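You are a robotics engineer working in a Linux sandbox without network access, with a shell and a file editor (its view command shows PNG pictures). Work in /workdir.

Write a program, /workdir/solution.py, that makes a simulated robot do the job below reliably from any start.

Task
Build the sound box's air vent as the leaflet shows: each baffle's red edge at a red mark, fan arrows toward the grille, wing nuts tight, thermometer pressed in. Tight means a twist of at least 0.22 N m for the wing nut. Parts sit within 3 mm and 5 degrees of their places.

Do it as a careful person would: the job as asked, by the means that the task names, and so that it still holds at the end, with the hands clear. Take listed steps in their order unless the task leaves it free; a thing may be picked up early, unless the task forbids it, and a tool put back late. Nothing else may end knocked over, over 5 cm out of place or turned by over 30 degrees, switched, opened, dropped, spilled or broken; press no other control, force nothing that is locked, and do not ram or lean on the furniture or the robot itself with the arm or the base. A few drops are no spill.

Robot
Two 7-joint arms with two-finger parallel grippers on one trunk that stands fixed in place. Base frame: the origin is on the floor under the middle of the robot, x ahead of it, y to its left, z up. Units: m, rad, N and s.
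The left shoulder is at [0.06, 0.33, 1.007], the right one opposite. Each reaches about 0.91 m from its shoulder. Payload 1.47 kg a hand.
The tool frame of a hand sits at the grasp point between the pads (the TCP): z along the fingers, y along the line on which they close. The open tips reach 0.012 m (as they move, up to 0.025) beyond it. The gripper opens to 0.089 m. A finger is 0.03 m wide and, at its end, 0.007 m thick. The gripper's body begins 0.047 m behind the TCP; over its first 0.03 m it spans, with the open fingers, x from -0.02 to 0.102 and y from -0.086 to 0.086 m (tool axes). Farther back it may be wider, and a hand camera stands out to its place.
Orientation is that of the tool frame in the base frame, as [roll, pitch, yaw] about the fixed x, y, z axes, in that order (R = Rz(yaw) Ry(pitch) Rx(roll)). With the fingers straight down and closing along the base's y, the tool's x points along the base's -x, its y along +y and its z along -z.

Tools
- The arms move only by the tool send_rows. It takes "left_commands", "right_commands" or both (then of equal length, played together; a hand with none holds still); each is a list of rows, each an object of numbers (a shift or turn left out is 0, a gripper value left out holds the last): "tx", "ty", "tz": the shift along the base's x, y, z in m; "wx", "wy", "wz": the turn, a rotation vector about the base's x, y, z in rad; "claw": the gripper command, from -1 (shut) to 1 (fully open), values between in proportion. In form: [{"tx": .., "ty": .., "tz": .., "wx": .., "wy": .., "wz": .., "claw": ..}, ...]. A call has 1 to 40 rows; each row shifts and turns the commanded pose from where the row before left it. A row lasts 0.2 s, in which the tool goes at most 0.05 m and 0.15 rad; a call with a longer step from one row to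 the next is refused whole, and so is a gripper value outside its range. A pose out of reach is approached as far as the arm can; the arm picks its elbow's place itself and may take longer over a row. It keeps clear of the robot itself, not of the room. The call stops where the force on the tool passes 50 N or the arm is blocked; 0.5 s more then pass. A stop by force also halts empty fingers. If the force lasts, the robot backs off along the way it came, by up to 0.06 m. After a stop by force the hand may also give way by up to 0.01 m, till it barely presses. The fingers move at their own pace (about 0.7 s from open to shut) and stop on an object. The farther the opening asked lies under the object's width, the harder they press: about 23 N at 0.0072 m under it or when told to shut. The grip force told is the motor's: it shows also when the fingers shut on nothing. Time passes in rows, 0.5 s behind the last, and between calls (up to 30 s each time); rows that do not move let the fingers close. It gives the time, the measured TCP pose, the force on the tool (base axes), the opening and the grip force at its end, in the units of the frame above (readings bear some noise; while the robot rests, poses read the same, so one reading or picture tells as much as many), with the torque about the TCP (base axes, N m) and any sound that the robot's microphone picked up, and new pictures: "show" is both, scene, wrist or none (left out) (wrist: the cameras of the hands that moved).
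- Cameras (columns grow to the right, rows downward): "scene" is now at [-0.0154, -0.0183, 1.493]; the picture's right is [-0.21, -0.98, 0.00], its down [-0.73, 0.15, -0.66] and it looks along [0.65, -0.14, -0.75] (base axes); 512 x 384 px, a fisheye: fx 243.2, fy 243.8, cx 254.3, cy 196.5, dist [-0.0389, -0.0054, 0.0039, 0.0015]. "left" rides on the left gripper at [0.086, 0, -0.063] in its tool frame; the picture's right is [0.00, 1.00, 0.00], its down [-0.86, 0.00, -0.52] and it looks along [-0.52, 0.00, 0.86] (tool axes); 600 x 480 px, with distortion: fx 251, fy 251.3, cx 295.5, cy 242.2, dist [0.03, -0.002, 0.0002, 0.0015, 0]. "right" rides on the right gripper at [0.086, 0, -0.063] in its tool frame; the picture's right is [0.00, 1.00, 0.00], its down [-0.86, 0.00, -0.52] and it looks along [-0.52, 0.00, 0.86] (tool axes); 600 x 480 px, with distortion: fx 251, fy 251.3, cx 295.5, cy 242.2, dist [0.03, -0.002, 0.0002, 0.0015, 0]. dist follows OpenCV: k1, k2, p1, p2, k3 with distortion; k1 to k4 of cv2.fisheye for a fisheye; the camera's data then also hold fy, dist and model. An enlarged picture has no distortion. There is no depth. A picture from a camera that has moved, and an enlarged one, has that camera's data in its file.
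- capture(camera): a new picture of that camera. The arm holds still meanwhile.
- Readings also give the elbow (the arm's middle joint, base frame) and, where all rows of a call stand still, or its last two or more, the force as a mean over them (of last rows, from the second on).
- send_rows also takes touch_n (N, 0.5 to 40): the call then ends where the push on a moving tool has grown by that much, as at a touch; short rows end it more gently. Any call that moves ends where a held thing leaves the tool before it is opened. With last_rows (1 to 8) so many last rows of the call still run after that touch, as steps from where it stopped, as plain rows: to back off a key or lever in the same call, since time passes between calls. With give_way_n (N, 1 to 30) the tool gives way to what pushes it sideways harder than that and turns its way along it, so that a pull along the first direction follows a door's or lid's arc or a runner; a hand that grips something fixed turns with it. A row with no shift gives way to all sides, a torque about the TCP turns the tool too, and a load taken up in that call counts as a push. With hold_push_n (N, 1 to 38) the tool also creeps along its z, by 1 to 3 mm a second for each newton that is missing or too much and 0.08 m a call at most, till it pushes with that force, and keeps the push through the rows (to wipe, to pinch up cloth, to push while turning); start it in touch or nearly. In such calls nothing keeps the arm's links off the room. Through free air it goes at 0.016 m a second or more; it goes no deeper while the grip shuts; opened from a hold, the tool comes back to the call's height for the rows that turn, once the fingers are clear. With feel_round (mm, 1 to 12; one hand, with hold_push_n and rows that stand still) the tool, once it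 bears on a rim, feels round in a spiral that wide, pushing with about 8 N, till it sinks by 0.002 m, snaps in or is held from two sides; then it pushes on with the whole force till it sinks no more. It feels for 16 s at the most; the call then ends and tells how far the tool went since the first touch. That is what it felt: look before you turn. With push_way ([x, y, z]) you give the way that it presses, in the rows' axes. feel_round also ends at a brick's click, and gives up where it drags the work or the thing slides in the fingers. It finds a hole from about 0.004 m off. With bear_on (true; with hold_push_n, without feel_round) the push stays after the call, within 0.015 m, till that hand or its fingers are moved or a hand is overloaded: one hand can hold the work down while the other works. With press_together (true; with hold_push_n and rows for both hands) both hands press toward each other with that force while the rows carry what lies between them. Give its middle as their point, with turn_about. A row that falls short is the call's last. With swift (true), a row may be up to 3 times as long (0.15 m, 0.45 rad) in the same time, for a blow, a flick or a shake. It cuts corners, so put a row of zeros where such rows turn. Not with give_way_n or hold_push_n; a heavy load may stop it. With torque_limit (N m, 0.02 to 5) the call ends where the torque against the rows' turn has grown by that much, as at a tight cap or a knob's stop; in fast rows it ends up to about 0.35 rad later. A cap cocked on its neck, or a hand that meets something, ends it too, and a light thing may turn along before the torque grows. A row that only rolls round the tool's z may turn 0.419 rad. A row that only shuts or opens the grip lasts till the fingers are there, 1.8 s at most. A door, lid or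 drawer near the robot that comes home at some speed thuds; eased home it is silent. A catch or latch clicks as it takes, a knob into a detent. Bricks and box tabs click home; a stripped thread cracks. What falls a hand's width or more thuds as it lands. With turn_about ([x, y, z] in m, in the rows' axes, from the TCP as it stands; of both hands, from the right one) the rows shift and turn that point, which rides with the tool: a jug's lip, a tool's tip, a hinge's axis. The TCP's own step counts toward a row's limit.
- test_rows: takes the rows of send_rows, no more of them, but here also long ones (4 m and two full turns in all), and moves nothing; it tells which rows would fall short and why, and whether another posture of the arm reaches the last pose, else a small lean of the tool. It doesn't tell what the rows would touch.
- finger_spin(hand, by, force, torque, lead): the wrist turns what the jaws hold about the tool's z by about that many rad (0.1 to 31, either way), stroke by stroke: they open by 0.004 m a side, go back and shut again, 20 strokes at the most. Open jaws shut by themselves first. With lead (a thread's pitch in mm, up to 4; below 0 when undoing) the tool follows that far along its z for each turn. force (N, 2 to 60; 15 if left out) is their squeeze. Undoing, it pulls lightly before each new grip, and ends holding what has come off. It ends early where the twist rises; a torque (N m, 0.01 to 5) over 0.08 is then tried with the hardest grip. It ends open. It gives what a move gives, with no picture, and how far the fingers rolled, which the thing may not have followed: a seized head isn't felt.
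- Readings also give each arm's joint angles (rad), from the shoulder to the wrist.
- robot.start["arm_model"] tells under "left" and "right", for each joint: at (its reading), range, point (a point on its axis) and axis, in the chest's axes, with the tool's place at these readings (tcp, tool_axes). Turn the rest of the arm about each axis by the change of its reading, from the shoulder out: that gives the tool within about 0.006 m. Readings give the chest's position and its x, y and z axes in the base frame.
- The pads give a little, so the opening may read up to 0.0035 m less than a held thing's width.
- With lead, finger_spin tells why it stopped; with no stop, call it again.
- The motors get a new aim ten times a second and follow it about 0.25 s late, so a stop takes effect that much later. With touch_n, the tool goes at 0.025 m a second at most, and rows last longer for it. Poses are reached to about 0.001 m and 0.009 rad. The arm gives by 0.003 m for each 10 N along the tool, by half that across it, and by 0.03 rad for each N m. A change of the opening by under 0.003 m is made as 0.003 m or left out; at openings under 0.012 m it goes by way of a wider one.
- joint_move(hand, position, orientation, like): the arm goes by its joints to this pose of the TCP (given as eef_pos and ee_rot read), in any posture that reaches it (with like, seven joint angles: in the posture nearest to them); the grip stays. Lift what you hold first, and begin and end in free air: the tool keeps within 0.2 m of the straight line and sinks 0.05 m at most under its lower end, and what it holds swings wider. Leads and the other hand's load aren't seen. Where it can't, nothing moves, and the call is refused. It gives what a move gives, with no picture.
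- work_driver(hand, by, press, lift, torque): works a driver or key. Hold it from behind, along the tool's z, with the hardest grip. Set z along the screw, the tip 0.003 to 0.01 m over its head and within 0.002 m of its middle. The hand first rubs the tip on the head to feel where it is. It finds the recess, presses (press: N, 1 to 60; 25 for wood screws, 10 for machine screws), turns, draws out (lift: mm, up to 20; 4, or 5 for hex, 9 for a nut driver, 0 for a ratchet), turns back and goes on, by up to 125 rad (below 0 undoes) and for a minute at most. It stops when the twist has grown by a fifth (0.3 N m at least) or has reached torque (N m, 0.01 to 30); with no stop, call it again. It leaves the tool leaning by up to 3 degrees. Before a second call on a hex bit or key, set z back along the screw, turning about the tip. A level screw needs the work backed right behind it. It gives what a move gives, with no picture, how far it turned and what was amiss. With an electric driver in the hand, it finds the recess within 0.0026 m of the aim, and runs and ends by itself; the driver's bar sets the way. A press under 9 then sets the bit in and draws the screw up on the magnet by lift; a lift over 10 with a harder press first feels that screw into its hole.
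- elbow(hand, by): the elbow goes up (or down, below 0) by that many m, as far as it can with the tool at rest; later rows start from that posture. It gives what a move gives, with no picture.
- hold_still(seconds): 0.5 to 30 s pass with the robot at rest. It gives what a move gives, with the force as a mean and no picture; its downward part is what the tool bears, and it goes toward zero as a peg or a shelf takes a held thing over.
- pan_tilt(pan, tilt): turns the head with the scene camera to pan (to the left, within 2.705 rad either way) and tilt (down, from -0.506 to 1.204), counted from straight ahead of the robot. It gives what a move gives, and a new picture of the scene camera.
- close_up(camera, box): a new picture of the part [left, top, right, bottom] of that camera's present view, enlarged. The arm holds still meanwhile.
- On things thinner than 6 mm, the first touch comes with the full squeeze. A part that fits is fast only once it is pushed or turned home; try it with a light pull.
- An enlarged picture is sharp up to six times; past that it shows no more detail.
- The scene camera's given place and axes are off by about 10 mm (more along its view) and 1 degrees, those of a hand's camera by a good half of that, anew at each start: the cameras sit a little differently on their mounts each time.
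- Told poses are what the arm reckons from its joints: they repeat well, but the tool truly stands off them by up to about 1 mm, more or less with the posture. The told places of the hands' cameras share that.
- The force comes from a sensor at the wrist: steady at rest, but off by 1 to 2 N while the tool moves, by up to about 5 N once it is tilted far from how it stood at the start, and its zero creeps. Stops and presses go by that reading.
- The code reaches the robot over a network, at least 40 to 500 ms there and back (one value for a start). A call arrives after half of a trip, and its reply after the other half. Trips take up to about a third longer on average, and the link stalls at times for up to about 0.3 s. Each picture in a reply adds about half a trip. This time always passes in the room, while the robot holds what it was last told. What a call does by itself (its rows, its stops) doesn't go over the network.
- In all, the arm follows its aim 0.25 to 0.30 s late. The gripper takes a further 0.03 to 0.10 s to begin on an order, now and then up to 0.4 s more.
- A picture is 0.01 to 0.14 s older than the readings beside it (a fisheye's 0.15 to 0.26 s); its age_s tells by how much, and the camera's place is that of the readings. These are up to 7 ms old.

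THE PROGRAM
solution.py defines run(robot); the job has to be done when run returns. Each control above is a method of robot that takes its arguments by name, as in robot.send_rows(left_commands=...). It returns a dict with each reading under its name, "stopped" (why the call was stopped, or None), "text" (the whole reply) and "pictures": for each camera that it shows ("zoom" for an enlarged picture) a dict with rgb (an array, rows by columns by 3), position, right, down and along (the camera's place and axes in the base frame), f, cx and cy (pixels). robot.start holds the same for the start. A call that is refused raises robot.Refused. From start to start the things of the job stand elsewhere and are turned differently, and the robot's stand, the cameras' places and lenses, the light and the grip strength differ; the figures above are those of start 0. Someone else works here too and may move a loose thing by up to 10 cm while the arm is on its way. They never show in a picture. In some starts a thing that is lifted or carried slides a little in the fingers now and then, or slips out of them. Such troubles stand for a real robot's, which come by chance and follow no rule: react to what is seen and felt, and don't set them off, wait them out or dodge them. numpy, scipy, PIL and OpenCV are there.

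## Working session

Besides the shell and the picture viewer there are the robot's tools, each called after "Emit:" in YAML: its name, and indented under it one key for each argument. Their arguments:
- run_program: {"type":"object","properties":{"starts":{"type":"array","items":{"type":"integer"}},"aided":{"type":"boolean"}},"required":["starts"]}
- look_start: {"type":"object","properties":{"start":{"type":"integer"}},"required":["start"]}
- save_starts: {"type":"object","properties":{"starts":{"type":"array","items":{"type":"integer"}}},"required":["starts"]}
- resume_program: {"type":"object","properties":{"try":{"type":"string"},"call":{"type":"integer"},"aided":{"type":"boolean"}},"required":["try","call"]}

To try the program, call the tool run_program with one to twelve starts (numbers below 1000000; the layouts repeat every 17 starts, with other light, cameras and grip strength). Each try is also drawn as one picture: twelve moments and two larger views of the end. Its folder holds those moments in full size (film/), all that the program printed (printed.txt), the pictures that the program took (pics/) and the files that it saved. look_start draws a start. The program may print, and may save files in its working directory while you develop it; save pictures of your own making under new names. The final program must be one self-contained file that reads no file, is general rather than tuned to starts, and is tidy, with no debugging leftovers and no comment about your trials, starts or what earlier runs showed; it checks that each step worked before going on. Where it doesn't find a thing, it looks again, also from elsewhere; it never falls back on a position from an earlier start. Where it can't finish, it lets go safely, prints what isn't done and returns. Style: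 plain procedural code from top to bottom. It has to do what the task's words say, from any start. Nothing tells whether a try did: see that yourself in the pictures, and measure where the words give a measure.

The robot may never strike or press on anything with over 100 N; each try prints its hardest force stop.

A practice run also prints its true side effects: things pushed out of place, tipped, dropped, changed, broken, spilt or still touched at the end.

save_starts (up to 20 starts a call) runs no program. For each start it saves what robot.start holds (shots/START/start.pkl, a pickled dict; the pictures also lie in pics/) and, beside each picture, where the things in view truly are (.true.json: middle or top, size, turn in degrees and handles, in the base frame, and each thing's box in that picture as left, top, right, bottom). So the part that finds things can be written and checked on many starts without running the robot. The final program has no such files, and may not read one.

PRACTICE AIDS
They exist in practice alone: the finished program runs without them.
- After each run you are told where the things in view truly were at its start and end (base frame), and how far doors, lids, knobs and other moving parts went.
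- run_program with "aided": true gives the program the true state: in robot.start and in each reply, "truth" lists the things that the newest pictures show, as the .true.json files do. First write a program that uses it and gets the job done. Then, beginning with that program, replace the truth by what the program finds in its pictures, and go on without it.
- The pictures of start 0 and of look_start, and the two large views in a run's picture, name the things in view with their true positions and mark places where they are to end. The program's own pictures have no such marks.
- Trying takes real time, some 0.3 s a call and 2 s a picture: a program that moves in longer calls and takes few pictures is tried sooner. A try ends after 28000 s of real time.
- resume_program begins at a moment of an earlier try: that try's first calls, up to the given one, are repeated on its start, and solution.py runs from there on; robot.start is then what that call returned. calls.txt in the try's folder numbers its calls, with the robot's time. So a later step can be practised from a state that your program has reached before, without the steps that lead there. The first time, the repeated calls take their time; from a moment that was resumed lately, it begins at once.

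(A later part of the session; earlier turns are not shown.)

```bash
cd /workdir; cat dev/p1_arm.py dev/p2_shapes.py
```

```text
"""Builds the sound box's air vent as its leaflet shows."""
import itertools

import cv2
import numpy as np
from scipy.optimize import least_squares
from scipy.spatial.transform import Rotation

MM = 0.001
TABLE = 0.73
UP = np.array([0.0, 0.0, 1.0])
HANDS = ("right", "left")
OTHER = {"left": "right", "right": "left"}
SIDE = {"left": 1.0, "right": -1.0}
ROW = ("tx", "ty", "tz", "wx", "wy", "wz")
STILL = {"tx": 0.0}

NOW = {}      # the robot and its newest readings
AIM = {}      # hand -> the pose it was last told to take
MOUNT = {}    # camera -> its pose on what carries it
PLACE = {}    # thing -> its pose in the base frame
BUILT = {}    # part that is in its place -> its pose in the duct's frame
HELD = {}     # hand -> (thing, its pose in the tool frame)


class Trouble(Exception):
    """A step did not work."""


# ---------------------------------------------------------------- poses

def unit(v):
    v = np.asarray(v, float)
    return v / np.maximum(np.linalg.norm(v, axis=-1, keepdims=True), 1e-12)


def shift(x=0.0, y=0.0, z=0.0):
    """Pure shifts as 4x4 poses; arrays give stacks of poses."""
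    p = np.stack(np.broadcast_arrays(x, y, z), -1)
    T = np.tile(np.eye(4), p.shape[:-1] + (1, 1))
    T[..., :3, 3] = p
    return T


def turn(axis, degrees):
    """Pure turns about "x", "y" or "z" as 4x4 poses."""
    a = np.radians(degrees)
    i, j = {"x": (1, 2), "y": (2, 0), "z": (0, 1)}[axis]
    T = np.tile(np.eye(4), np.shape(a) + (1, 1))
    T[..., i, i] = T[..., j, j] = np.cos(a)
    T[..., j, i] = np.sin(a)
    T[..., i, j] = -np.sin(a)
    return T


def inverse(T):
    out = np.zeros_like(T)
    out[..., :3, :3] = np.swapaxes(T[..., :3, :3], -1, -2)
    out[..., :3, 3:] = -out[..., :3, :3] @ T[..., :3, 3:]
    out[..., 3, 3] = 1.0
    return out


def carry(T, points):
    """Points (n, 3) taken through one pose or a stack of poses."""
    return points @ np.swapaxes(T[..., :3, :3], -1, -2) + T[..., None, :3, 3]


def combine(*stacks):
    """All products of one pose out of each stack."""
    out = np.eye(4)[None]
    for stack in stacks:
        out = (out[:, None] @ np.reshape(stack, (1, -1, 4, 4))).reshape(-1, 4, 4)
    return out


def nudge(T, step):
    """T shifted by step[:3] and turned about its own origin by the rotation vector step[3:]."""
    step = np.asarray(step, float)
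    out = np.tile(T, step.shape[:-1] + (1, 1))
    out[..., :3, :3] = Rotation.from_rotvec(step[..., 3:]).as_matrix() @ T[:3, :3]
    out[..., :3, 3] += step[..., :3]
    return out


def between(A, B):
    """The step that nudges A onto B."""
    return np.r_[B[:3, 3] - A[:3, 3], Rotation.from_matrix(B[:3, :3] @ A[:3, :3].T).as_rotvec()]


def apart(A, B, lever=0.05):
    """How far two poses differ, with their turn counted at the end of a lever."""
    step = between(A, B)
    return np.linalg.norm(step[:3]) + lever * np.linalg.norm(step[3:])


def heading(v):
    return np.degrees(np.arctan2(v[1], v[0]))


# ---------------------------------------------------------------- the robot's calls

def call(control, **arguments):
    reply = getattr(NOW["robot"], control)(**arguments)
    NOW.update(reply)
    for hand, (name, grip) in HELD.items():
        PLACE[name] = tool(hand) @ grip
    return reply


def tool(hand):
    T = shift(*NOW[hand + "_eef_pos"])
    T[:3, :3] = Rotation.from_euler("xyz", NOW[hand + "_ee_rot"]).as_matrix()
    return T


def joints(hand):
    return np.array(NOW[hand + "_joint angles"], float)


def opening(hand):
    return NOW[hand + "_grip_width"]


def force(hand):
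    return np.array(NOW[hand + "_contact_force"], float)


def rest():
    call("hold_still", seconds=0.5)


def send(hand, rows, **options):
    """Plays rows and keeps track of the commanded pose. Tells whether nothing stopped the hand."""
    stopped = call("send_rows", **{hand + "_commands": rows}, **options)["stopped"]
    for row in rows:
        AIM[hand] = nudge(AIM[hand], [row.get(key, 0.0) for key in ROW])
    if stopped or "hold_push_n" in options or "give_way_n" in options:
        AIM[hand] = tool(hand)
    return not stopped


def rows_for(step, stride=0.03, sweep=0.12):
    count = int(max(1, np.ceil(np.linalg.norm(step[:3]) / stride), np.ceil(np.linalg.norm(step[3:]) / sweep)))
    count = min(count, 38)
    return [dict(zip(ROW, (np.asarray(step) / count).tolist()))] * count


def glide(hand, goal, stride=0.03, **options):
    """Goes straight to a pose. Tells whether nothing stopped the hand."""
    return send(hand, rows_for(between(AIM[hand], goal), stride) + [STILL], **options)


def jaws(hand, width):
    send(hand, [{"claw": float(np.clip(width / 0.0444 - 1.0, -1.0, 1.0))}])


# ---------------------------------------------------------------- the arms' kinematics

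UPPER_ARM = np.array([0.0525, 0.0, 0.293])
FOREARM = np.array([-0.0775, 0.0, 0.3425])
WRIST_TO_TOOL = np.array([-0.076, 0.0, 0.2468])
JOINT_LOW = np.array([-3.054, -2.024, -3.054, -0.052, -3.054, -1.658, -3.054])
JOINT_HIGH = np.array([3.054, 2.059, 3.054, 3.159, 3.054, 3.106, 3.054])
STRETCH = 0.646


def shoulder(hand):
    return np.array([0.06, 0.33 * SIDE[hand], 1.007])


def joint_signs(hand):
    return np.where(np.arange(7) % 2 == 0, -SIDE[hand], 1.0)


def forward(hand, q):
    """The tool's poses for postures (n, 7), and balls (centres, radii) that cover the arm."""
    q = np.degrees(np.atleast_2d(q) * joint_signs(hand)).T
    upper = shift(*shoulder(hand)) @ turn("z", q[0]) @ turn("y", q[1]) @ turn("z", q[2])
    fore = upper @ shift(*UPPER_ARM) @ turn("y", q[3])
    wrist = fore @ shift(*FOREARM) @ turn("z", q[4]) @ turn("y", q[5])
    T = wrist @ shift(*WRIST_TO_TOOL) @ turn("z", q[6] + 180.0)
    centres = np.concatenate([
        carry(upper, np.array([[0, 0, 0.17], UPPER_ARM])),
        carry(fore, np.array([[-0.07, 0, 0.08], [-0.0775, 0, 0.16], [-0.0775, 0, 0.25], FOREARM])),
        carry(wrist, np.array([[-0.07, 0, 0.01], [-0.076, 0, 0.06]]))], 1)
    return T, centres, np.array([0.07, 0.085, 0.06, 0.055, 0.06, 0.07, 0.055, 0.048])


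def stretch_needed(hand, T):
    """The least distance from shoulder to wrist with which tool poses can be taken."""
    axis = T[..., :3, 2]
    line = T[..., :3, 3] - WRIST_TO_TOOL[2] * axis - shoulder(hand)
    along = np.sum(line * axis, -1)
    across = np.linalg.norm(line - along[..., None] * axis, axis=-1)
    return np.hypot(along, across + WRIST_TO_TOOL[0])


def postures(hand, T):
    """All postures that give a tool pose, found for a fine series of last joint angles."""
    q7 = np.radians(np.arange(-168.0, 168.1, 2.0))
    wrist = T @ turn("z", -180.0 - np.degrees(q7)) @ shift(*-WRIST_TO_TOOL)
    line = wrist[:, :3, 3] - shoulder(hand)
    span = np.linalg.norm(line, axis=1)
    a, b = np.linalg.norm(UPPER_ARM), np.linalg.norm(FOREARM)
    straight = np.arctan2(UPPER_ARM[0], UPPER_ARM[2]) - np.arctan2(FOREARM[0], FOREARM[2])
    q4 = straight + np.arccos(np.clip((span ** 2 - a * a - b * b) / (2 * a * b), -1, 1))
    unbend = turn("y", -np.degrees(q4))[:, :3, :3]
    local = unit(unbend @ UPPER_ARM + FOREARM)
    line = unit(line)
    hinge = wrist[:, :3, 1]
    lean = np.sum(hinge * line, 1)
    first = unit(hinge - lean[:, None] * line)
    share = -local[:, 2] * lean / np.sqrt(np.maximum(1 - lean ** 2, 1e-9))
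    left_over = local[:, 0] ** 2 - share ** 2
    found = []
    for branch, flip in itertools.product((1, -1), (1, -1)):
        z = (local[:, 2:] * line + share[:, None] * first
             + branch * np.sqrt(np.maximum(left_over, 0))[:, None] * np.cross(line, first))
        x = (line - local[:, 2:] * z) / local[:, :1]
        fore = np.stack([x, np.cross(z, x), z], 2)
        U = fore @ unbend
        W = np.swapaxes(fore, 1, 2) @ wrist[:, :3, :3]
        q = np.stack([np.arctan2(flip * U[:, 1, 2], flip * U[:, 0, 2]), flip * np.arccos(np.clip(U[:, 2, 2], -1, 1)),
                      np.arctan2(flip * U[:, 2, 1], -flip * U[:, 2, 0]), q4, np.arctan2(-W[:, 0, 1], W[:, 1, 1]),
                      np.arctan2(-W[:, 2, 0], W[:, 2, 2]), q7], 1) * joint_signs(hand)
        fine = (left_over > 0) & (span < STRETCH) & (span > 0.2) & (np.abs(q[:, 0]) < 2.0)
        found.append(q[fine & np.all((q > JOINT_LOW + 0.1) & (q < JOINT_HIGH - 0.1), 1)])
    return np.concatenate(found)


def strain(q):
    """How awkward postures are: twisted, or near the ends of the joints."""
    room = np.minimum(q - JOINT_LOW, JOINT_HIGH - q)
    return (0.5 * q[..., 2] ** 2 + 0.12 * q[..., 4] ** 2 + 4.0 * np.sum(np.maximum(0.5 - room, 0) ** 2, -1)
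            + 2.0 * np.maximum(-0.8 - q[..., 5], 0))


def posture_for(hand, poses, near=None):
    """The easiest posture for the first pose from which the others are near, and its strain; else None."""
    q = postures(hand, poses[0])
    cost = strain(q)
    if near is not None:
        cost = cost + 0.1 * np.abs(q - near).sum(1)
    for T in poses[1:]:
        onward = postures(hand, T)
        if not len(q) or not len(onward):
            return None
        jump = np.abs(q[:, None] - onward[None]).max(2)
        cost = cost + np.where(jump < 0.9, jump + strain(onward), np.inf).min(1) / (len(poses) - 1)
    order = np.argsort(cost)[:12]
    order = order[np.isfinite(cost[order])]
    if not len(order):
        return None
    _, centres, radii = forward(hand, q[order])
    order = order[clearance(centres, radii) > 0.01]
    return (q[order[0]], cost[order[0]]) if len(order) else None


# ---------------------------------------------------------------- keeping clear

ROOMY = 0.05    # wider gaps count as this one


def fingertip(width):
    """How far the fingers reach beyond the TCP at an opening."""
    return np.sqrt(0.05 ** 2 - (width / 2 - 0.0105) ** 2) - 0.025


def hand_balls(width):
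    """Balls (centres, radii) in the tool frame that cover fingers, gripper and camera."""
    half, tip = width / 2 / MM, fingertip(width) / MM
    balls = [(94, 0, -79, 19), (70, 0, -98, 9), (50, 0, -111, 9), (-42, 0, -100, 27),
             (0, 0, -135, 44), (0, 0, -170, 50)]
    for s in (1, -1):
        balls += [(x, s * (half + 3.5), tip - z, 3.5) for x in (-11.5, -4, 4, 11.5) for z in (3.5, 11, 19, 27, 35)]
        balls += [(x, s * (half + 7), tip - z, 6) for x in (-4, 4) for z in (16, 28)]
        balls += [(x, s * (half + 9), tip - 44, 8) for x in (-7, 7)]
        balls += [(0, s * (half + 22), tip - 60, 13), (0, s * (0.75 * half + 41), -44 - 0.5 * half, 12)]
        balls += [(0, s * y, z, r) for y, z, r in ((10, -45, 15), (11, -66, 24), (32, -66, 24), (22, -100, 32))]
    balls = np.array(balls) * MM
    return balls[:, :3], balls[:, 3]


def clearance(centres, radii, skip=()):
    """For each set of balls (k, n, 3): the least gap to the table and to the things on it."""
    gap = np.full(len(centres), ROOMY) if "table" in skip else (centres[..., 2] - radii).min(1) - TABLE
    carried = [name for name, _ in HELD.values()]
    for name, T in PLACE.items():
        if name not in skip and name not in carried:
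            gap = np.minimum(gap, gap_to(name, T, centres, radii))
    return gap


def gap_to(name, T, centres, radii):
    solids, hull = shape(name)["solids"], carry(T, shape(name)["hull"])
    radii = np.broadcast_to(radii, centres.shape[:2])
    near = np.ones(radii.shape, bool)
    for k, (low, high) in enumerate(zip(hull.min(0), hull.max(0))):
        near &= np.abs(centres[..., k] - (low + high) / 2) < radii + (high - low) / 2 + ROOMY
    gap = np.full(radii.shape, ROOMY)
    local = ((centres[near] - T[:3, 3]) @ T[:3, :3]).T[:, None]
    over = np.maximum(solids[:, 0].T[..., None] - local, local - solids[:, 1].T[..., None])
    gap[near] = (np.sqrt(np.sum(np.maximum(over, 0) ** 2, 0)) + np.minimum(over.max(0), 0)).min(0) - radii[near]
    return gap.min(1)


def arm_balls(hand, q):
    """Balls that cover arm, hand and load in each of the postures."""
    T, centres, radii = forward(hand, q)
    points, sizes = hand_balls(opening(hand))
    if hand in HELD:
        name, grip = HELD[hand]
        load = carry(grip, shape(name)["hull"])
        points, sizes = np.r_[points, load], np.r_[sizes, np.full(len(load), 2 * MM)]
    return np.concatenate([centres, carry(T, points)], 1), np.r_[radii, sizes]


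def arms_gap(hand, q, other_q):
    centres, radii = arm_balls(hand, q)
    others, sizes = arm_balls(OTHER[hand], other_q)
    return np.array([(np.linalg.norm(c[:, None] - others[0], axis=2) - radii[:, None] - sizes).min() for c in centres])


def way_is_free(hand, start, end):
    """Whether the straight way in the joints keeps clear, or at least as clear as its ends."""
    count = int(np.abs(end - start).max() / 0.06) + 8
    q = np.linspace(start, end, count)
    gap = np.minimum(clearance(*arm_balls(hand, q)), arms_gap(hand, q, joints(OTHER[hand])))
    tcp = forward(hand, q)[0][:, :3, 3]
    wanted = np.minimum(gap[0] + 0.1 * np.linalg.norm(tcp - tcp[0], axis=1),
                        gap[-1] + 0.1 * np.linalg.norm(tcp - tcp[-1], axis=1))
    return bool(np.all(gap > np.minimum(wanted - 3 * MM, 0.025)))


def swing(hand, end):
    """Follows the straight way in the joints, in pieces that bow only a little."""
    start = joints(hand)
    T = forward(hand, np.linspace(start, end, 13))[0]
    bow = T[:, :3, 3] - np.linspace(T[0, :3, 3], T[-1, :3, 3], 13)
    if np.linalg.norm(bow, axis=1).max() > 0.1 or bow[:, 2].min() < -0.03:
        swing(hand, (start + end) / 2)
        swing(hand, end)
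        return
    try:
        reply = call("joint_move", hand=hand, position=T[-1, :3, 3].tolist(), like=end.tolist(),
                     orientation=Rotation.from_matrix(T[-1, :3, :3]).as_euler("xyz").tolist())
    except NOW["robot"].Refused as refusal:
        raise Trouble("the %s arm found no way: %s" % (hand, refusal))
    AIM[hand] = tool(hand) if reply["stopped"] else T[-1]
    if reply["stopped"]:
        raise Trouble("the %s arm was stopped: %s" % (hand, reply["stopped"]))


def drawn_back(hand, q, height):
    """A posture like q with the tool higher up and, where need be, nearer to the shoulder."""
    T = forward(hand, q)[0][0]
    inward = unit((shoulder(hand) - T[:3, 3]) * [1, 1, 0])
    for back in (0.0, 0.02, 0.05, 0.1, 0.15):
        options = postures(hand, shift(*(height * UP + back * inward)) @ T)
        if len(options):
            return options[np.argmin(np.abs(options - q).sum(1))]
    return q


def travel(hand, end):
    """Takes the arm to a posture through free air."""
    start = joints(hand)
    if np.abs(start - end).max() < 0.01:
        return
    for first, last in ((0, 0), (0.06, 0), (0, 0.06), (0.06, 0.06), (0.14, 0.14), (0.25, 0.25)):
        way = [start] + [drawn_back(hand, q, rise) for q, rise in ((start, first), (end, last)) if rise] + [end]
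        if all(way_is_free(hand, a, b) for a, b in zip(way, way[1:])):
            for q in way[1:]:
                swing(hand, q)
            rest()
            return
    raise Trouble("no free way for the %s arm" % hand)


def pointing_down(yaw):
    """The tool pointing down, with its camera on the side that yaw names."""
    return turn("z", yaw) @ turn("x", 180.0)


def park(hand):
    """Takes the arm to its own side, out of the way, with its camera looking toward the middle of the table."""
    q = postures(hand, shift(0.30, 0.60 * SIDE[hand], 1.06) @ pointing_down(115.0 * SIDE[hand]) @ turn("y", -20.0))
    travel(hand, q[np.argmin(strain(q))])


# ---------------------------------------------------------------- the things' shapes, in mm

SLOTS = {"filter": -136, "fan": 108, "grille": 149}
RED_MARKS = ((-88, 1), (8, 1), (-40, -1), (56, -1))    # place along the duct and wall, in the leaflet's order
STUDS = (-187, 187)
THERMOMETER_HOLE = 80
PLATES = {"baffle": (18, 47), "filter": (14, 47), "grille": (6, 47), "fan": (25, 46)}    # thickness, half side
SHAPES = {}


def kind(name):
    return name.rstrip(" 0123456789")


def shape(name):
    """Solids, upright rods, edges (point, tangent, two normals) and patches (point, normal, area, colour)."""
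    if kind(name) not in SHAPES:
        parts = {"solids": [], "screens": [], "rods": [], "edges": [], "patches": []}
        draw(kind(name), parts)
        made = {"solids": np.array(parts["solids"], float) * MM,
                "screens": np.array(parts["screens"], float).reshape(-1, 2, 3) * MM,
                "rods": np.array(parts["rods"], float).reshape(-1, 3) * MM,
                "edges": np.array(parts["edges"], float) * ([MM] * 3 + [1] * 9),
                "patches": np.array(parts["patches"], float) * ([MM] * 3 + [1] * 3 + [MM * MM, 1])}
        made["hull"] = np.concatenate([box_outline(low, high) for low, high in made["solids"]])
        made["middle"] = (made["hull"].min(0) + made["hull"].max(0)) / 2
        made["radius"] = np.linalg.norm(made["hull"] - made["middle"], axis=1).max()
        SHAPES[kind(name)] = made
    return SHAPES[kind(name)]


def box_outline(low, high):
    return np.array(list(itertools.product(*[np.linspace(a, b, int((b - a) / 0.04) + 2) for a, b in zip(low, high)])))


def spread(low, high, pitch):
    count = max(1, int(round((high - low) / pitch)))
    return low + (np.arange(count) + 0.5) * (high - low) / count


def add_line(parts, a, b, normal, other=None, pitch=4.0, trim=0.5):
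    a, b = np.array(a, float), np.array(b, float)
    for s in spread(trim, np.linalg.norm(b - a) - trim, pitch):
        parts["edges"].append(np.r_[a + s * unit(b - a), unit(b - a), normal, normal if other is None else other])


def add_ring(parts, x, z, radius, facing, rim, count=16):
    for a in spread(0, 2 * np.pi, 2 * np.pi / count):
        out, face = np.array([np.cos(a), np.sin(a), 0]), facing * UP
        parts["edges"].append(np.r_[[x, 0, z] + radius * out, np.cross(UP, out), face, out if rim else face])


def add_patch(parts, low, high, normal, colour, pitch=8.0):
    grid = list(itertools.product(*[spread(min(a, b), max(a, b), pitch) for a, b in zip(low, high)]))
    area = np.prod([abs(b - a) for a, b in zip(low, high) if a != b]) / len(grid)
    parts["patches"] += [np.r_[p, normal, area, list(COLOURS).index(colour)] for p in grid]


def add_box(parts, low, high, colour=None, trim=3.0, pitch=4.0, solid=True):
    """A box that hides what is behind it; with a colour, its faces count too."""
    ends, axes = np.array([low, high], float), np.eye(3)
    parts["screens"].append(ends)
    if solid:
        parts["solids"].append(ends)
    for i, j, k in ((0, 1, 2), (1, 2, 0), (2, 0, 1)):
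        length = ends[1, k] - ends[0, k]
        for s, t in itertools.product((0, 1), (0, 1)):
            a = ends[0].copy()
            a[i], a[j] = ends[s, i], ends[t, j]
            if length > 3 * trim:
                add_line(parts, a, a + length * axes[k], (2 * s - 1) * axes[i], (2 * t - 1) * axes[j], pitch, trim)
        for s in (0, 1) if colour else ():
            face = ends.copy()
            face[:, k] = ends[s, k]
            add_patch(parts, face[0], face[1], (2 * s - 1) * axes[k], colour, 2.5 * pitch)


def add_plate(parts, thick, half, colour, corner=3.0):
    """The rim of a square plate with round corners; x is its normal."""
    t, (X, Y, Z) = thick / 2, np.eye(3)
    parts["screens"] += [[[-t, -a, -b], [t, a, b]] for a, b in ((half, half - corner), (half - corner, half))]
    for out, along in ((Y, Z), (Z, -Y), (-Y, -Z), (-Z, Y)):
        a, b = half * (out - along), half * (out + along)
        add_patch(parts, a - t * X, b + t * X, out, colour, 4.0 + thick / 8)
        for s in (1, -1):
            add_line(parts, a + s * t * X, b + s * t * X, out, s * X, 3.0, corner + 1)
        for angle in spread(0, np.pi / 2, np.pi / 8):
            n = [np.cos(angle + d) * out + np.sin(angle + d) * along for d in (0, -np.pi / 16, np.pi / 16)]
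            p = (half - corner) * (out + along) + corner * n[0]
            add_line(parts, p - t * X, p + t * X, 0.5 * n[1], 0.5 * n[2], (thick - 2) / 5, 1.0)


def add_frame(parts, x, half, window, colour, filling):
    """Both faces of a square frame."""
    X = np.eye(3)[0]
    for s, e in itertools.product((1, -1), (1, -1)):
        add_patch(parts, [s * x, -half, e * window], [s * x, half, e * half], s * X, colour)
        add_patch(parts, [s * x, e * window, -window], [s * x, e * half, window], s * X, colour)
        if filling:
            add_patch(parts, [s * x, 0, -window], [s * x, e * window, window], s * X, filling, 12.0)
            add_line(parts, [s * x, -window, e * window], [s * x, window, e * window], s * X)
            add_line(parts, [s * x, e * window, -window], [s * x, e * window, window], s * X)


def add_rod(parts, low, high, radius, colour):
    parts["rods"].append([low, high, radius])
    parts["solids"].append([[-radius, -radius, low], [radius, radius, high]])
    for a, z in itertools.product(spread(0, 2 * np.pi, np.pi / 6), spread(low, high, 5.0)) if colour else ():
        out = np.array([np.cos(a), np.sin(a), 0])
        area = radius * np.pi / 6 * (high - low) / len(spread(low, high, 5.0))
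        parts["patches"].append(np.r_[radius * out + z * UP, out, area, list(COLOURS).index(colour)])


def draw(what, parts):
    """The duct's x points to its outlet and its y to its near wall; a baffle's y to its red edge."""
    X, Y, Z = np.eye(3)
    if what == "duct":
        parts["solids"].append([[-197, -57, 0], [197, 57, 9]])
        for s in (1, -1):
            wall, bar = sorted((48 * s, 57 * s)), sorted((177 * s, 197 * s))
            blocks = [[[-197, wall[0], 0], [197, wall[1], 105]], [[bar[0], -48, 93], [bar[1], 48, 105]]]
            parts["screens"] += blocks
            parts["solids"] += blocks + [[[187 * s - 3, -3, 105], [187 * s + 3, 3, 120]],
                                         [[-150, 45 * s - 3, 9], [159, 45 * s + 3, 103]]]
            add_line(parts, [-197, 57 * s, 105], [197, 57 * s, 105], Z, pitch=6)
            add_line(parts, [-177, 48 * s, 105], [177, 48 * s, 105], Z, pitch=8)
            add_line(parts, [197 * s, -57, 105], [197 * s, 57, 105], Z)
            add_line(parts, [177 * s, -48, 105], [177 * s, 48, 105], Z, pitch=6)
            for e in (1, -1):
                add_line(parts, [197 * e, 57 * s, 0], [197 * e, 57 * s, 105], 0.5 * e * X, 0.5 * s * Y, 6, 3)
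            add_patch(parts, [-197, 57 * s, 0], [197, 57 * s, 105], s * Y, "wood", 18)
        add_patch(parts, [-197, -57, 105], [197, 57, 105], Z, "wood", 16)
        for x, s in RED_MARKS:
            add_patch(parts, [x - 10, 48 * s, 105], [x + 10, 57 * s, 105], Z, "red", 5)
            for e in (10, -10):
                add_line(parts, [x + e, 48 * s, 105], [x + e, 57 * s, 105], Z, pitch=1.2, trim=1)
    elif what == "lid":
        add_box(parts, [-35, -9, 9], [35, 9, 33], trim=99)
        add_box(parts, [-197, -57, 0], [197, 57, 9], trim=999)
        add_patch(parts, [-197, -57, 9], [197, 57, 9], Z, "wood", 12)
        for s in (1, -1):
            add_line(parts, [-197, 57 * s, 9], [197, 57 * s, 9], Z, pitch=5, trim=3)
            add_line(parts, [197 * s, -57, 9], [197 * s, 57, 9], Z, trim=3)
            add_ring(parts, 187 * s, 9, 3.65, 1, False)
        add_ring(parts, THERMOMETER_HOLE, 9, 5.15, 1, False, 24)
    elif what == "baffle":
        parts["solids"] += [[[-3, -47, -47], [3, 47, 47]], [[-9, -39.5, -43], [9, 5.5, 43]]]
        add_plate(parts, 6, 47, "wood")
        parts["patches"] = [np.r_[p[:7], list(COLOURS).index("red")] if abs(p[2]) > 46.9 and 8.5 < p[1] < 43.8 else p
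                            for p in parts["patches"]]
        parts["screens"].append([[-9, -39.5, -43], [9, 5.5, 43]])
        for s, e in itertools.product((1, -1), (1, -1)):
            add_patch(parts, [9 * s, -39.5, 0], [9 * s, 5.5, 43 * e], s * X, "black", 11)
            add_patch(parts, [3 * s, -39.5, 43 * e], [9 * s, 5.5, 43 * e], e * Z, "black")
            add_patch(parts, [3 * s, 8.5, 38 * e], [3 * s, 43.8, 47 * e], s * X, "red")
            add_line(parts, [3 * s, 8.5, 38 * e], [3 * s, 38.5, 38 * e], s * X)
            y = 26.15 + 17.65 * s
            add_line(parts, [-3, y, 47 * e], [3, y, 47 * e], e * Z, pitch=0.8, trim=1)
    elif what in ("filter", "grille"):
        t = PLATES[what][0] / 2
        colour, filling = ("white", "blue") if what == "filter" else ("green", None)
        parts["solids"].append([[-t, -47, -47], [t, 47, 47]])
        add_plate(parts, 2 * t, 47, colour)
        add_frame(parts, t, 47, 38, colour, filling)
    elif what == "fan":
        parts["solids"].append([[-12.5, -46, -46], [12.5, 46, 46]])
        add_plate(parts, 25, 46, "black", 4.0)
        add_frame(parts, 12.5, 46, 30, "black", None)
    elif what == "wing nut":
        add_rod(parts, 0, 10, 6.0, None)
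        parts["solids"] = [[[-7, -7, 0], [7, 7, 10]], [[-19, -1.5, 6], [19, 1.5, 19]]]
        add_ring(parts, 0, 10, 6.0, 1, False, 24)
        add_ring(parts, 0, 10, 3.25, 1, False)
        for a in spread(0, 2 * np.pi, np.pi / 6):
            x, y = 4.6 * np.cos(a), 4.6 * np.sin(a)
            add_patch(parts, [x - 1.3, y - 1.3, 10], [x + 1.3, y + 1.3, 10], Z, "steel")
        for s, e in itertools.product((1, -1), (1.5, -1.5)):
            add_line(parts, [6.5 * s, e, 11.5], [11.5 * s, e, 18.3], unit([-s, 0, 0.75]), pitch=1.5)
            add_line(parts, [12 * s, e, 19], [17.5 * s, e, 18.7], Z, pitch=0.7)
            add_patch(parts, [11 * s, 0, 19], [18 * s, e, 19], Z, "steel", 2.0)
    elif what == "thermometer":
        add_rod(parts, -6, 6, 21.0, "steel")
        add_rod(parts, -10, -6, 9.5, "black")
        add_rod(parts, -14, -10, 5.3, "black")
        add_rod(parts, -69, -18, 1.75, "steel")
        add_ring(parts, 0, 5.6, 20.8, 1, True, 40)
        add_ring(parts, 0, -5.6, 20.8, -1, True, 40)
        add_ring(parts, 0, -10, 9.4, -1, True, 16)
        add_ring(parts, 0, -18, 3.4, -1, True, 12)
        parts["screens"] += [[[-a, -b, -5], [a, b, 5]] for a, b in ((20, 5), (17.5, 11), (14.6, 14.6), (11, 17.5), (5, 20))]
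        for x, y, s in itertools.product(spread(-21, 21, 5), spread(-21, 21, 5), (1, -1)):
            colour = "black" if s < 0 and np.hypot(x, y) < 9.5 else "steel"
            if np.hypot(x, y) < 20.5:
                add_patch(parts, [x - 2.6, y - 2.6, 6 * s], [x + 2.6, y + 2.6, 6 * s], s * Z, colour)
    elif what == "rack":
        add_box(parts, [-100, -60, 0], [100, 60, 22], "brown", 5)
    elif what == "nut holder":
        add_box(parts, [-90, -30, 0], [90, 30, 60], "brown", 5)
    elif what == "leaflet":
        add_box(parts, [-210, -148, -20], [210, 148, 0], trim=999)
        add_patch(parts, [-210, -148, 0], [210, 148, 0], Z, "white", 16)
        for s in (1, -1):
            add_line(parts, [-210, 148 * s, 0], [210, 148 * s, 0], Z, pitch=12)
            add_line(parts, [210 * s, -148, 0], [210 * s, 148, 0], Z, pitch=12)
```

```bash
cd /workdir; cat dev/p3_see.py dev/p4_edges.py dev/p5_colours.py
```

```text
# ---------------------------------------------------------------- pictures

def told_pose(picture):
    T = shift(*picture["position"])
    T[:3, :3] = Rotation.from_matrix(np.array([picture["right"], picture["down"], picture["along"]]).T).as_matrix()
    return T


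def eye(view):
    return view["carrier"] @ MOUNT[view["camera"]]


def project(view, points):
    local = carry(inverse(eye(view)), points)
    return view["f"] * local[..., :2] / np.maximum(local[..., 2:], 1e-3) + [view["cx"], view["cy"]]


def arms_now():
    return {hand: (tool(hand), opening(hand), joints(hand)) for hand in HANDS}


def hand_view(hand, points):
    """An enlarged picture, by a hand's camera, of the space that the points take up."""
    lens = NOW["robot"].start["pictures"][hand]
    size = np.array(lens["rgb"].shape[1::-1])
    spots = np.clip(project(dict(lens, camera=hand, carrier=tool(hand)), points), 0, size)
    half = np.minimum(np.maximum(np.ptp(spots, axis=0) / 2, 40), size / 2)
    middle = np.clip((spots.min(0) + spots.max(0)) / 2, half, size - half)
    reply = call("close_up", camera=hand, box=[int(v) for v in np.r_[middle - half, middle + half]])
    return dict(reply["pictures"]["zoom"], camera=hand, carrier=tool(hand), arms=arms_now())


def head_view():
    """The whole work place in one sharp picture, put together from enlarged ones."""
    lens = call("pan_tilt", pan=-0.12, tilt=0.85)["pictures"]["scene"]
    f, cx, cy = 900.0, 850.0, 400.0
    rgb = np.zeros((1020, 1700, 3), np.uint8)
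    for row, column in itertools.product((0, 1), (0, -1, 1)):
        angles = np.array([0.48 * column - 0.25, 0.42 * row - 0.40, 0.48 * column + 0.25, 0.42 * row + 0.08])
        box = lens["f"] * angles + [lens["cx"], lens["cy"]] * 2
        piece = call("close_up", camera="scene", box=[int(v) for v in box])["pictures"]["zoom"]
        k = f / piece["f"]
        onto = np.array([[k, 0, cx - k * piece["cx"]], [0, k, cy - k * piece["cy"]]])
        covered = cv2.warpAffine(np.ones(piece["rgb"].shape[:2], np.float32), onto, rgb.shape[1::-1]) > 0.999
        laid = cv2.warpAffine(piece["rgb"], onto, rgb.shape[1::-1])
        filled = rgb.any(2)
        both = covered & filled
        exposure = np.median((rgb[both] + 0.5) / (laid[both] + 0.5), 0) if both.any() else 1.0
        rgb[covered & ~filled] = np.clip(laid[covered & ~filled] * exposure, 1, 255)
    return {"rgb": rgb, "f": f, "cx": cx, "cy": cy, "camera": "scene", "carrier": told_pose(piece), "arms": arms_now()}


def around(name, margin, T=None):
    """The corners of a thing's bounding box, grown by a margin."""
    hull = shape(name)["hull"]
    corners = np.array(list(itertools.product(*zip(hull.min(0) - margin, hull.max(0) + margin))))
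    return carry(PLACE[name] if T is None else T, corners)


def middle_of(name):
    return carry(PLACE[name], shape(name)["middle"][None])[0]


def aim_camera(hand, target, distance, side=0.0, lean=0.0, skip=()):
    """Takes the hand to where its camera looks down on a point, with the camera near one side of the hand."""
    outward = heading(target - shoulder(hand))
    options = list(itertools.product((0, -40, 40, -80, 80), (0, 12, 24, 36, 48), (0, -25, 25, -60, 60), (1, 1.2, 1.5)))
    options.sort(key=lambda o: abs(o[0]) / 4 + abs(o[1] - lean) + abs(o[2]) + 60 * o[3])
    for bearing, slant, roll, scale in options:
        T = (shift(*target) @ turn("z", outward + bearing) @ turn("y", -slant)
             @ pointing_down(side + roll - bearing - 90) @ shift(z=-distance * scale) @ turn("x", -12.0)
             @ inverse(MOUNT[hand]))
        found = posture_for(hand, [T], joints(hand)) if stretch_needed(hand, T) < STRETCH - 0.01 else None
        if found and strain(found[0]) < 1.2 and clearance(*arm_balls(hand, found[0]))[0] > 0.04:
            try:
                return travel(hand, found[0])
            except Trouble:
                continue
    raise Trouble("the %s hand finds no place to look from" % hand)


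# ---------------------------------------------------------------- fitting a shape to the edges in pictures

def behind(boxes, T, points, origin, margin):
    """Which points are hidden from an origin by boxes that stand at T."""
    points, origin = ((points - T[:3, 3]) @ T[:3, :3]).T[:, None], (origin - T[:3, 3]) @ T[:3, :3]
    low, high = ((ends.T[..., None] - points) / (origin[:, None, None] - points + 1e-9)
                 for ends in (boxes[:, 0] - margin, boxes[:, 1] + margin))
    enter, leave = np.minimum(low, high).max(0), np.maximum(low, high).min(0)
    return ((enter < leave) & (leave > 0) & (enter < 1)).any(0)


def finger_boxes(width):
    half, tip = width / 2 / MM, fingertip(width) / MM
    boxes = np.array([[[-15, half, tip - 38], [15, half + 7, tip]], [[-9, half, tip - 38], [9, half + 13, tip - 9]],
                      [[-17, half + 1, -60], [17, half + 28, tip - 34]], [[-30, 0, -110], [30, half + 45, -42]]])
    return np.sort(np.r_[boxes, boxes * [1, -1, 1]], axis=1) * MM


def behind_arms(view, points, margin):
    origin, hidden = eye(view)[:3, 3], np.zeros(len(points), bool)
    for hand, (pose, width, q) in view["arms"].items():
        hidden |= behind(finger_boxes(width), pose, points, origin, margin)
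        if hand != view["camera"]:
            _, centres, radii = forward(hand, q)
            palm, sizes = hand_balls(width)
            centres = np.r_[centres[0], carry(pose, palm[sizes > 0.018])] - origin
            along = np.clip(unit(points - origin) @ centres.T, 0, np.linalg.norm(points - origin, axis=1)[:, None])
            squared = np.sum(centres ** 2, 1) + along ** 2 - 2 * along * (unit(points - origin) @ centres.T)
            hidden |= np.any(squared < (np.r_[radii, sizes[sizes > 0.018]] + margin) ** 2, 1)
    return hidden


def in_sight(name, T, view, points):
    """Which of a thing's points lie in the picture with nothing known in front of them."""
    origin, points = eye(view)[:3, 3], carry(T, points)
    spots = project(view, points)
    seen = np.all((spots > 4) & (spots < np.array(view["rgb"].shape[1::-1]) - 5), 1)
    for other, place in dict(PLACE, **{name: T}).items():
        seen[seen] = ~behind(shape(other)["screens"], place, points[seen], origin, -0.3 * MM)
    seen[seen] = ~behind_arms(view, points[seen], 0.6 * MM)
    return seen


def outline(name, T, view):
    """The points of a thing's edges that a picture should show, and the edges' normals in the picture."""
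    origin = carry(inverse(T), eye(view)[None, :3, 3])[0]
    edges = shape(name)["edges"]
    a, b = (np.sum((origin - edges[:, :3]) * edges[:, k:k + 3], 1) for k in (6, 9))
    sharp = np.linalg.norm(edges[:, 6:9], axis=1) > 0.9
    lines = [edges[(a * b < 0) | (sharp & (a > 0)), :6]]
    for (low, high, radius), side in itertools.product(shape(name)["rods"], (1, -1)):
        if np.hypot(*origin[:2]) > 1.2 * radius:
            angle = np.arctan2(origin[1], origin[0]) + side * np.arccos(radius / np.hypot(*origin[:2]))
            lines.append([[radius * np.cos(angle), radius * np.sin(angle), z, 0, 0, 1] for z in spread(low, high, min(2.5 * MM, (high - low) / 6))])
    lines = np.concatenate(lines)
    lines = lines[in_sight(name, T, view, lines[:, :3])]
    run = unit(project(view, carry(T, lines[:, :3] + 0.1 * MM * lines[:, 3:])) - project(view, carry(T, lines[:, :3])))
    return lines[:, :3], run[:, ::-1] * [1, -1]


def across(view, T, points, normals):
    """Where edge points fall in the picture, counted along the edges' normals."""
    return np.sum(project(view, carry(T, points)) * normals, -1)


def tolerance(view, T, points):
    """By how many pixels a true edge may miss its place in the shape."""
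    return np.hypot(0.5, 0.25 * MM * view["f"] / carry(inverse(eye(view)) @ T, points)[:, 2])


def edge_strength(view, T, points, normals, reach):
    """How clearly the picture shows an edge of the right direction, pixel by pixel to both sides of each point."""
    if "slopes" not in view:
        smooth = cv2.GaussianBlur(np.log(view["rgb"].astype(np.float32) + 20.0), (0, 0), 1.0)
        smooth -= 0.5 * smooth.mean(2, keepdims=True)
        view["slopes"] = [cv2.Sobel(smooth, -1, k, 1 - k, scale=0.125) for k in (1, 0)]
    run = normals[:, None, ::-1] * [1, -1]
    line = project(view, carry(T, points))[:, None] + np.arange(-reach, reach + 1)[:, None] * normals[:, None]
    dx, dy = (np.mean([cv2.remap(slope, (line + k * run).astype(np.float32), None, cv2.INTER_LINEAR)
                       for k in (-2, 0, 2)], 0) for slope in view["slopes"])
    nx, ny = normals.T[:, :, None, None]
    return np.maximum(np.linalg.norm(dx * nx + dy * ny, axis=2) - 1.5 * np.linalg.norm(dx * ny - dy * nx, axis=2), 0)


def peaks_of(strength):
    """The worth (0 to 1) of each peak of edge strength, and its offset from the middle to a part of a pixel."""
    before, here, after = strength[:, :-2], strength[:, 1:-1], strength[:, 2:]
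    worth = ((here > before) & (here >= after)) * here ** 2 / (here ** 2 + 0.008 ** 2 + 0.01 * here)
    part = 0.5 * (after - before) / np.maximum(2 * here - before - after, 1e-9)
    return worth, np.arange(here.shape[1]) - here.shape[1] // 2 + np.clip(part, -0.5, 0.5)


def matches(name, T, view, slack):
    """Edge points, their normals, where the nearest clear edges lie, their worth and their tolerance."""
    points, normals = outline(name, T, view)
    if not len(points):
        return points, normals, np.zeros(0), np.zeros(0), np.zeros(0)
    sigma = tolerance(view, T, points)
    worth, offset = peaks_of(edge_strength(view, T, points, normals, int(2.5 * slack * sigma.max()) + 2))
    best = np.arange(len(points)), np.argmax(worth * np.exp(-0.5 * (offset / (slack * sigma[:, None])) ** 2), 1)
    return points, normals, across(view, T, points, normals) + offset[best], worth[best], sigma


def play(mm, degrees, frame=np.eye(4)):
    """The likely steps by which a pose may be off: shifts along and turns about a frame's axes."""
    sizes = np.r_[np.broadcast_to(mm, 3) * MM, np.radians(np.broadcast_to(degrees, 3))]
    return (sizes[:, None] * np.kron(np.eye(2), frame[:3, :3].T))[sizes > 0]


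def snap(name, T, views, steps):
    """The mix of steps with which most of a thing's edges fall on edges of the pictures."""
    lines = []
    for view in views:
        points, normals = outline(name, T, view)
        if len(points):
            rate = (across(view, nudge(T, 0.01 * steps), points, normals) - across(view, T, points, normals)) / 0.01
            scale = np.linalg.norm(rate, axis=0).mean()
            worth, _ = peaks_of(edge_strength(view, T, points, normals, int(min(4 * scale + 6, 200))))
            lines.append((rate, scale, tolerance(view, T, points).mean(), worth))
    chance = np.random.default_rng(0)
    best = np.zeros((1, len(steps)))
    for scatter in (1.3, 0.5, 0.25, 0.12, 0.06, 0.03):
        mixes = np.r_[best, best[np.arange(1500) % len(best)] + scatter * chance.normal(size=(1500, len(steps)))]
        score = -0.5 * np.sum(mixes ** 2, 1)
        for rate, scale, sigma, worth in lines:
            width = max(sigma, 0.15 * scatter * scale)
            wide = np.max([np.roll(worth, k, 1) * np.exp(-0.5 * (k / width) ** 2)
                           for k in range(-int(2 * width + 1), int(2 * width + 2))], 0)
            wide[:, [0, -1]] = 0
            index = np.clip(mixes @ rate + worth.shape[1] / 2, 0, worth.shape[1] - 1).astype(int)
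            score += wide[np.arange(len(wide)), index].sum(1)
        best = mixes[np.argsort(-score)[:int(4 + 30 * scatter)]]
    return best[0]


def fit(name, T, views, steps):
    """The pose near T at which a thing's edges fit the pictures, and the share of them that do."""
    mix, share = snap(name, T, views, steps), 0.0
    for slack in (3.0, 2.0, 1.5, 1.2):
        pose = nudge(T, mix @ steps)
        normal, pull, hits = np.eye(len(steps)), -mix, []
        for view in views:
            points, normals, found, worth, sigma = matches(name, pose, view, slack)
            here = across(view, pose, points, normals)
            rate = (across(view, nudge(T, mix @ steps + 0.01 * steps), points, normals) - here) / (0.01 * sigma)
            miss = (found - here) / sigma
            weight = 0.3 * worth / (1 + (miss / slack) ** 2) ** 2
            normal, pull = normal + (rate * weight) @ rate.T, pull + rate @ (weight * miss)
            hits += list((worth > 0.25) & (np.abs(miss) < 2.0))
        mix = mix + np.linalg.solve(normal, pull)
        share = np.sum(hits) / max(len(hits), 20)
    return nudge(T, mix @ steps), share


def anchor(view, name):
    """Corrects a picture's viewpoint a little, so that it shows a thing where that is known to be."""
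    seen, share = fit(name, PLACE[name], [view], play((2.5, 2.5, 1.5), (0.15, 0.15, 0.4)))
    view["carrier"] = PLACE[name] @ inverse(seen) @ view["carrier"]
    return share > 0.6


def mount_misses(x, hand, mount, duct, views, found):
    MOUNT[hand], PLACE["duct"] = nudge(mount, x[:6] @ play(5, 0.5)), nudge(duct, x[6:] @ play((20, 20, 0), (0, 0, 2)))
    misses = [(across(view, PLACE["duct"], points, normals) - at) * np.sqrt(worth) / sigma
              for view, (points, normals, at, worth, sigma) in zip(views, found)]
    return np.concatenate(misses + [x])


def fit_mount(hand, views):
    """Finds how a hand's camera sits on it from pictures of the duct. Tells whether all of them agree."""
    mount, duct = MOUNT[hand], PLACE["duct"]
    poses = [fit("duct", duct, [view], play((12, 12, 4), (0.5, 0.5, 1.5)))[0] for view in views]
    x = np.zeros(9)
    for slack in (1.5, 3.0, 2.0):
        found = [matches("duct", T, view, slack) for T, view in zip(poses, views)]
        x = least_squares(mount_misses, x, args=(hand, mount, duct, views, found), loss="soft_l1").x
        mount_misses(x, hand, mount, duct, views, found)
        poses = [PLACE["duct"]] * len(views)
    agree = min(fit("duct", PLACE["duct"], [view], play(0.2, 0.03))[1] for view in views) > 0.8
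    if not agree:
        MOUNT[hand], PLACE["duct"] = mount, duct
    return agree


# ---------------------------------------------------------------- finding a shape by its colours

COLOURS = {    # ranges of warmth, tint and light, as logarithms and counted from the table top's
    "table": ((-0.10, 0.10), (-0.06, 0.06), (-0.9, 0.4)),
    "wood": ((0.52, 1.20), (-0.22, -0.05), (-0.5, 1.2)),
    "brown": ((0.48, 0.78), (-0.06, 0.08), (-1.6, -0.05)),
    "red": ((1.00, 2.20), (0.55, 1.40), (-1.6, 0.2)),
    "orange": ((1.15, 2.60), (-0.45, 0.35), (-1.4, 0.4)),
    "green": ((-0.15, 0.45), (-1.30, -0.35), (-1.5, 0.5)),
    "blue": ((-0.80, -0.25), (-0.20, 0.05), (-1.4, 0.3)),
    "white": ((0.24, 0.46), (-0.09, 0.04), (0.0, 1.3)),
    "black": ((0.16, 0.44), (-0.10, 0.14), (-3.5, -0.25)),
    "steel": ((0.11, 0.44), (-0.06, 0.06), (-0.9, 1.4))}
TABLE_COLOUR = {}    # camera -> warmth, tint and light of the table top in its last picture
TABLE_RIM = []       # the corners of the table top


def colour_maps(view):
    """How well each pixel has each colour, from 0 to 1."""
    if "colours" not in view:
        red, green, blue = cv2.split(np.log(cv2.GaussianBlur(view["rgb"].astype(np.float32), (0, 0), 1.0) + 4.0))
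        looks = np.dstack([red - blue, red + blue - 2 * green, green])
        if view["camera"] in TABLE_COLOUR:
            table = np.all(np.abs(looks - TABLE_COLOUR[view["camera"]]) < [0.09, 0.06, 1.2], 2)
        else:
            table = (looks[..., 0] < min(-0.08, np.percentile(looks[..., 0], 2) + 0.12)) & (green > 3.7)
        if table.mean() > 0.01 or view["camera"] not in TABLE_COLOUR:
            TABLE_COLOUR[view["camera"]] = np.median(looks[table], 0)
        looks -= TABLE_COLOUR[view["camera"]]
        maps = np.ones((len(COLOURS),) + green.shape, np.float32)
        for layer, ranges in zip(maps, COLOURS.values()):
            for values, (low, high), soft in zip(cv2.split(looks), ranges, (0.08, 0.06, 0.3)):
                layer *= np.clip(0.7 + np.minimum(values - low, high - values) / soft, 0, 1)
        black = maps[list(COLOURS).index("black")]
        black[(looks[..., 2] < -1.1) & (looks[..., 0] < 0.44) & (np.abs(looks[..., 1]) < 0.25)] = 1.0
        maps[:, [0, -1]] = maps[:, :, [0, -1]] = 0.4
        view["colours"] = maps
    return view["colours"]


def colour_map(view, colour):
    return colour_maps(view)[list(COLOURS).index(colour)]


def pixel_of(view, points):
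    spots = np.clip(project(view, points) + 0.5, 0, np.array(view["rgb"].shape[1::-1]) - 1).astype(int)
    return spots[..., 1], spots[..., 0]


def on_level(view, spots, z):
    """The points at height z that pixels show."""
    rays = np.c_[(spots - [view["cx"], view["cy"]]) / view["f"], np.ones(len(spots))] @ eye(view)[:3, :3].T
    return eye(view)[:3, 3] + rays * ((z - eye(view)[2, 3]) / np.minimum(rays[:, 2], -1e-3))[:, None]


def find_table(view):
    top = cv2.morphologyEx((colour_map(view, "table") > 0.6).astype(np.uint8), cv2.MORPH_OPEN, np.ones((15, 15)))
    _, labels, stats, _ = cv2.connectedComponentsWithStats(top)
    large = 1 + np.flatnonzero(stats[1:, 4] > 0.1 * stats[1:, 4].max())
    rim = cv2.convexHull(cv2.findNonZero(np.isin(labels, large).astype(np.uint8)))
    TABLE_RIM[:] = on_level(view, cv2.approxPolyDP(rim, 4, True)[:, 0], TABLE)


def inside_table(points):
    """How far points lie inside the table's rim."""
    rim = np.array(TABLE_RIM)
    inward = unit(np.cross(np.roll(rim, -1, 0) - rim, UP))
    inward *= np.sign(np.sum((rim.mean(0) - rim) * inward, 1))[:, None]
    return (points @ inward.T - np.sum(rim * inward, 1)).min(-1)


def hull_mask(view, points, margin):
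    mask = np.zeros(view["rgb"].shape[:2], np.uint8)
    corners = cv2.convexHull(project(view, points).astype(np.int32))
    cv2.fillConvexPoly(mask, corners, 1)
    return np.flatnonzero(cv2.polylines(mask, [corners], True, 1, 2 * margin))


def unclaimed_colours(name, view):
    """The colour maps, made undecided beside the table and where other known things account for them."""
    if "on table" not in view:
        rows, columns = view["rgb"].shape[:2]
        spots = np.stack(np.meshgrid(spread(0, columns, 6), spread(0, rows, 6)), 2)
        points = on_level(view, spots.reshape(-1, 2), TABLE)
        free = ((inside_table(points) > 5 * MM) & ~behind_arms(view, points, 5 * MM)).reshape(spots.shape[:2])
        maps = np.maximum(colour_maps(view), 0.25 * (1 - colour_map(view, "table")))
        view["on table"] = np.where(cv2.resize(free.astype(np.uint8), (columns, rows)), maps, np.float32(0.4))
    maps = view["on table"].copy()
    for other, T in PLACE.items():
        if other != name and carry(inverse(eye(view)) @ T, shape(other)["hull"])[:, 2].min() > 0.02:
            mask = hull_mask(view, carry(T, shape(other)["hull"]), 12 if other == "leaflet" else 4)
            for colour, layer in enumerate(maps.reshape(len(maps), -1)):
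                own = other in ("leaflet", "filter", "grille", "fan") or colour in shape(other)["patches"][:, 7]
                layer[mask] = np.clip(layer[mask], 0.35, 0.45 if own else 1.0)
    return maps


def colour_score(patches, poses, view, maps):
    """For each pose: how much of the picture has the colours that the patches ask for, and what share."""
    seen = (inverse(eye(view)) @ poses).astype(np.float32)
    patches = patches.astype(np.float32)
    x, y, z = (seen[:, k, :3] @ patches[:, :3].T + seen[:, k, 3:] for k in range(3))
    scale = np.float32(view["f"]) / np.maximum(z, 0.01)
    column = np.clip(x * scale + np.float32(view["cx"] + 0.5), 0, maps.shape[2] - 1).astype(np.int32)
    row = np.clip(y * scale + np.float32(view["cy"] + 0.5), 0, maps.shape[1] - 1).astype(np.int32)
    match = maps.take((patches[:, 7].astype(np.int32) * maps.shape[1] + row) * maps.shape[2] + column) - 0.5
    origin = inverse(seen)[:, :3, 3]
    facing = origin @ patches[:, 3:6].T - np.sum(patches[:, :3] * patches[:, 3:6], 1)
    area = np.maximum(facing, 0) / np.linalg.norm(origin, axis=1, keepdims=True) * patches[:, 6]
    of_colour = (patches[:, 7:] == np.unique(patches[:, 7])).astype(np.float32)
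    weight = np.sqrt(area @ of_colour + 1e-12)
    score = np.sum((area * match) @ of_colour / weight, 1)
    return score, 0.5 + score / (weight.sum(1) + 1e-9)


def colour_share(name, T, view):
    """The share of what should be seen of a thing that has the right colour; less where little is in sight."""
    patches, origin = shape(name)["patches"], carry(inverse(T), eye(view)[None, :3, 3])
    patches = patches[np.sum((origin - patches[:, :3]) * patches[:, 3:6], 1) > 0]
    seen = in_sight(name, T, view, patches[:, :3])
    if not seen.any():
        return 0.0
    return colour_score(patches[seen], T[None], view, colour_maps(view))[1][0] * min(1.0, 5 * seen.mean())


def colour_fit(patches, T, view, maps, steps):
    chance = np.random.default_rng(0)
    for scatter in (1.0, 0.7, 0.5, 0.3, 0.15):
        poses = np.r_[T[None], nudge(T, scatter * chance.normal(size=(120, len(steps))) @ steps)]
        T = poses[np.argmax(colour_score(patches, poses, view, maps)[0])]
    return T


def guesses(patches, view, maps, stances):
    """Poses, in the given stances at any heading, that put some patch on a pixel of its colour."""
    chance, poses = np.random.default_rng(0), [np.zeros((0, 4, 4))]
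    for colour in np.unique(patches[:, 7]):
        spots = np.argwhere(cv2.erode(maps[int(colour)], np.ones((2, 2))) > 0.6)[:, ::-1]
        spots = spots[inside_table(on_level(view, spots, stances[0, 2, 3] + patches[:, 2].mean())) > -0.03]
        if len(spots):
            T = turn("z", chance.uniform(0, 360, 20000)) @ chance.choice(stances, 20000)
            points = carry(T, chance.choice(patches[patches[:, 7] == colour, :3], 20000)[:, None])[:, 0]
            T[:, :3, 3] += on_level(view, chance.choice(spots, 20000), points[:, 2]) - points
            poses.append(T[inside_table(T[:, :3, 3]) > 0])
    return np.concatenate(poses)


def search(name, view, stances, tries=8):
    """The poses at which a picture may show a thing, each with its merit from 0 to 1, the best first."""
    patches, radius, maps = shape(name)["patches"], shape(name)["radius"], unclaimed_colours(name, view)
    poses = guesses(patches, view, maps, stances)
    few = np.concatenate([np.random.default_rng(0).permutation(patches[patches[:, 7] == colour])[:24]
                          for colour in np.unique(patches[:, 7])])
    for some, keep in ((few, 4000), (patches, 1500)):
        poses = poses[np.argsort(-colour_score(some, poses, view, maps)[0])[:keep]]
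    size, found = np.clip(0.1 * radius / MM, 3, 12), []
    while len(poses) and len(found) < tries:
        T = colour_fit(patches, poses[0], view, maps, play((size, size, 0), (0, 0, 6)))
        T, share = fit(name, T, [view], play((size / 2, size / 2, 1), (0.3, 0.3, 5)))
        found.append((share * colour_share(name, T, view), T))
        poses = poses[np.linalg.norm(carry(poses - poses[0], radius * np.eye(3)), axis=2).max(1) > 0.3 * radius]
    return sorted(found, key=lambda item: -item[0])


def stances_of(name):
    """The ways in which a thing rests on the table or in its holder, apart from place and heading."""
    if kind(name) in PLATES:
        poses = [shift(z=(PLATES[kind(name)][1] + 3) * MM)]
    elif kind(name) == "wing nut":
        poses = [shift(z=0.06)]
    elif name == "thermometer":
        poses = [shift(z=21.6 * MM) @ turn("x", 72.7), shift(z=6 * MM) @ turn("x", 180.0), shift(z=76 * MM)]
    elif name == "leaflet":
        poses = [shift(z=0.1365) @ turn("x", 60.0)]
    else:
        poses = [np.eye(4)]
    return shift(z=TABLE) @ np.array(poses)
```

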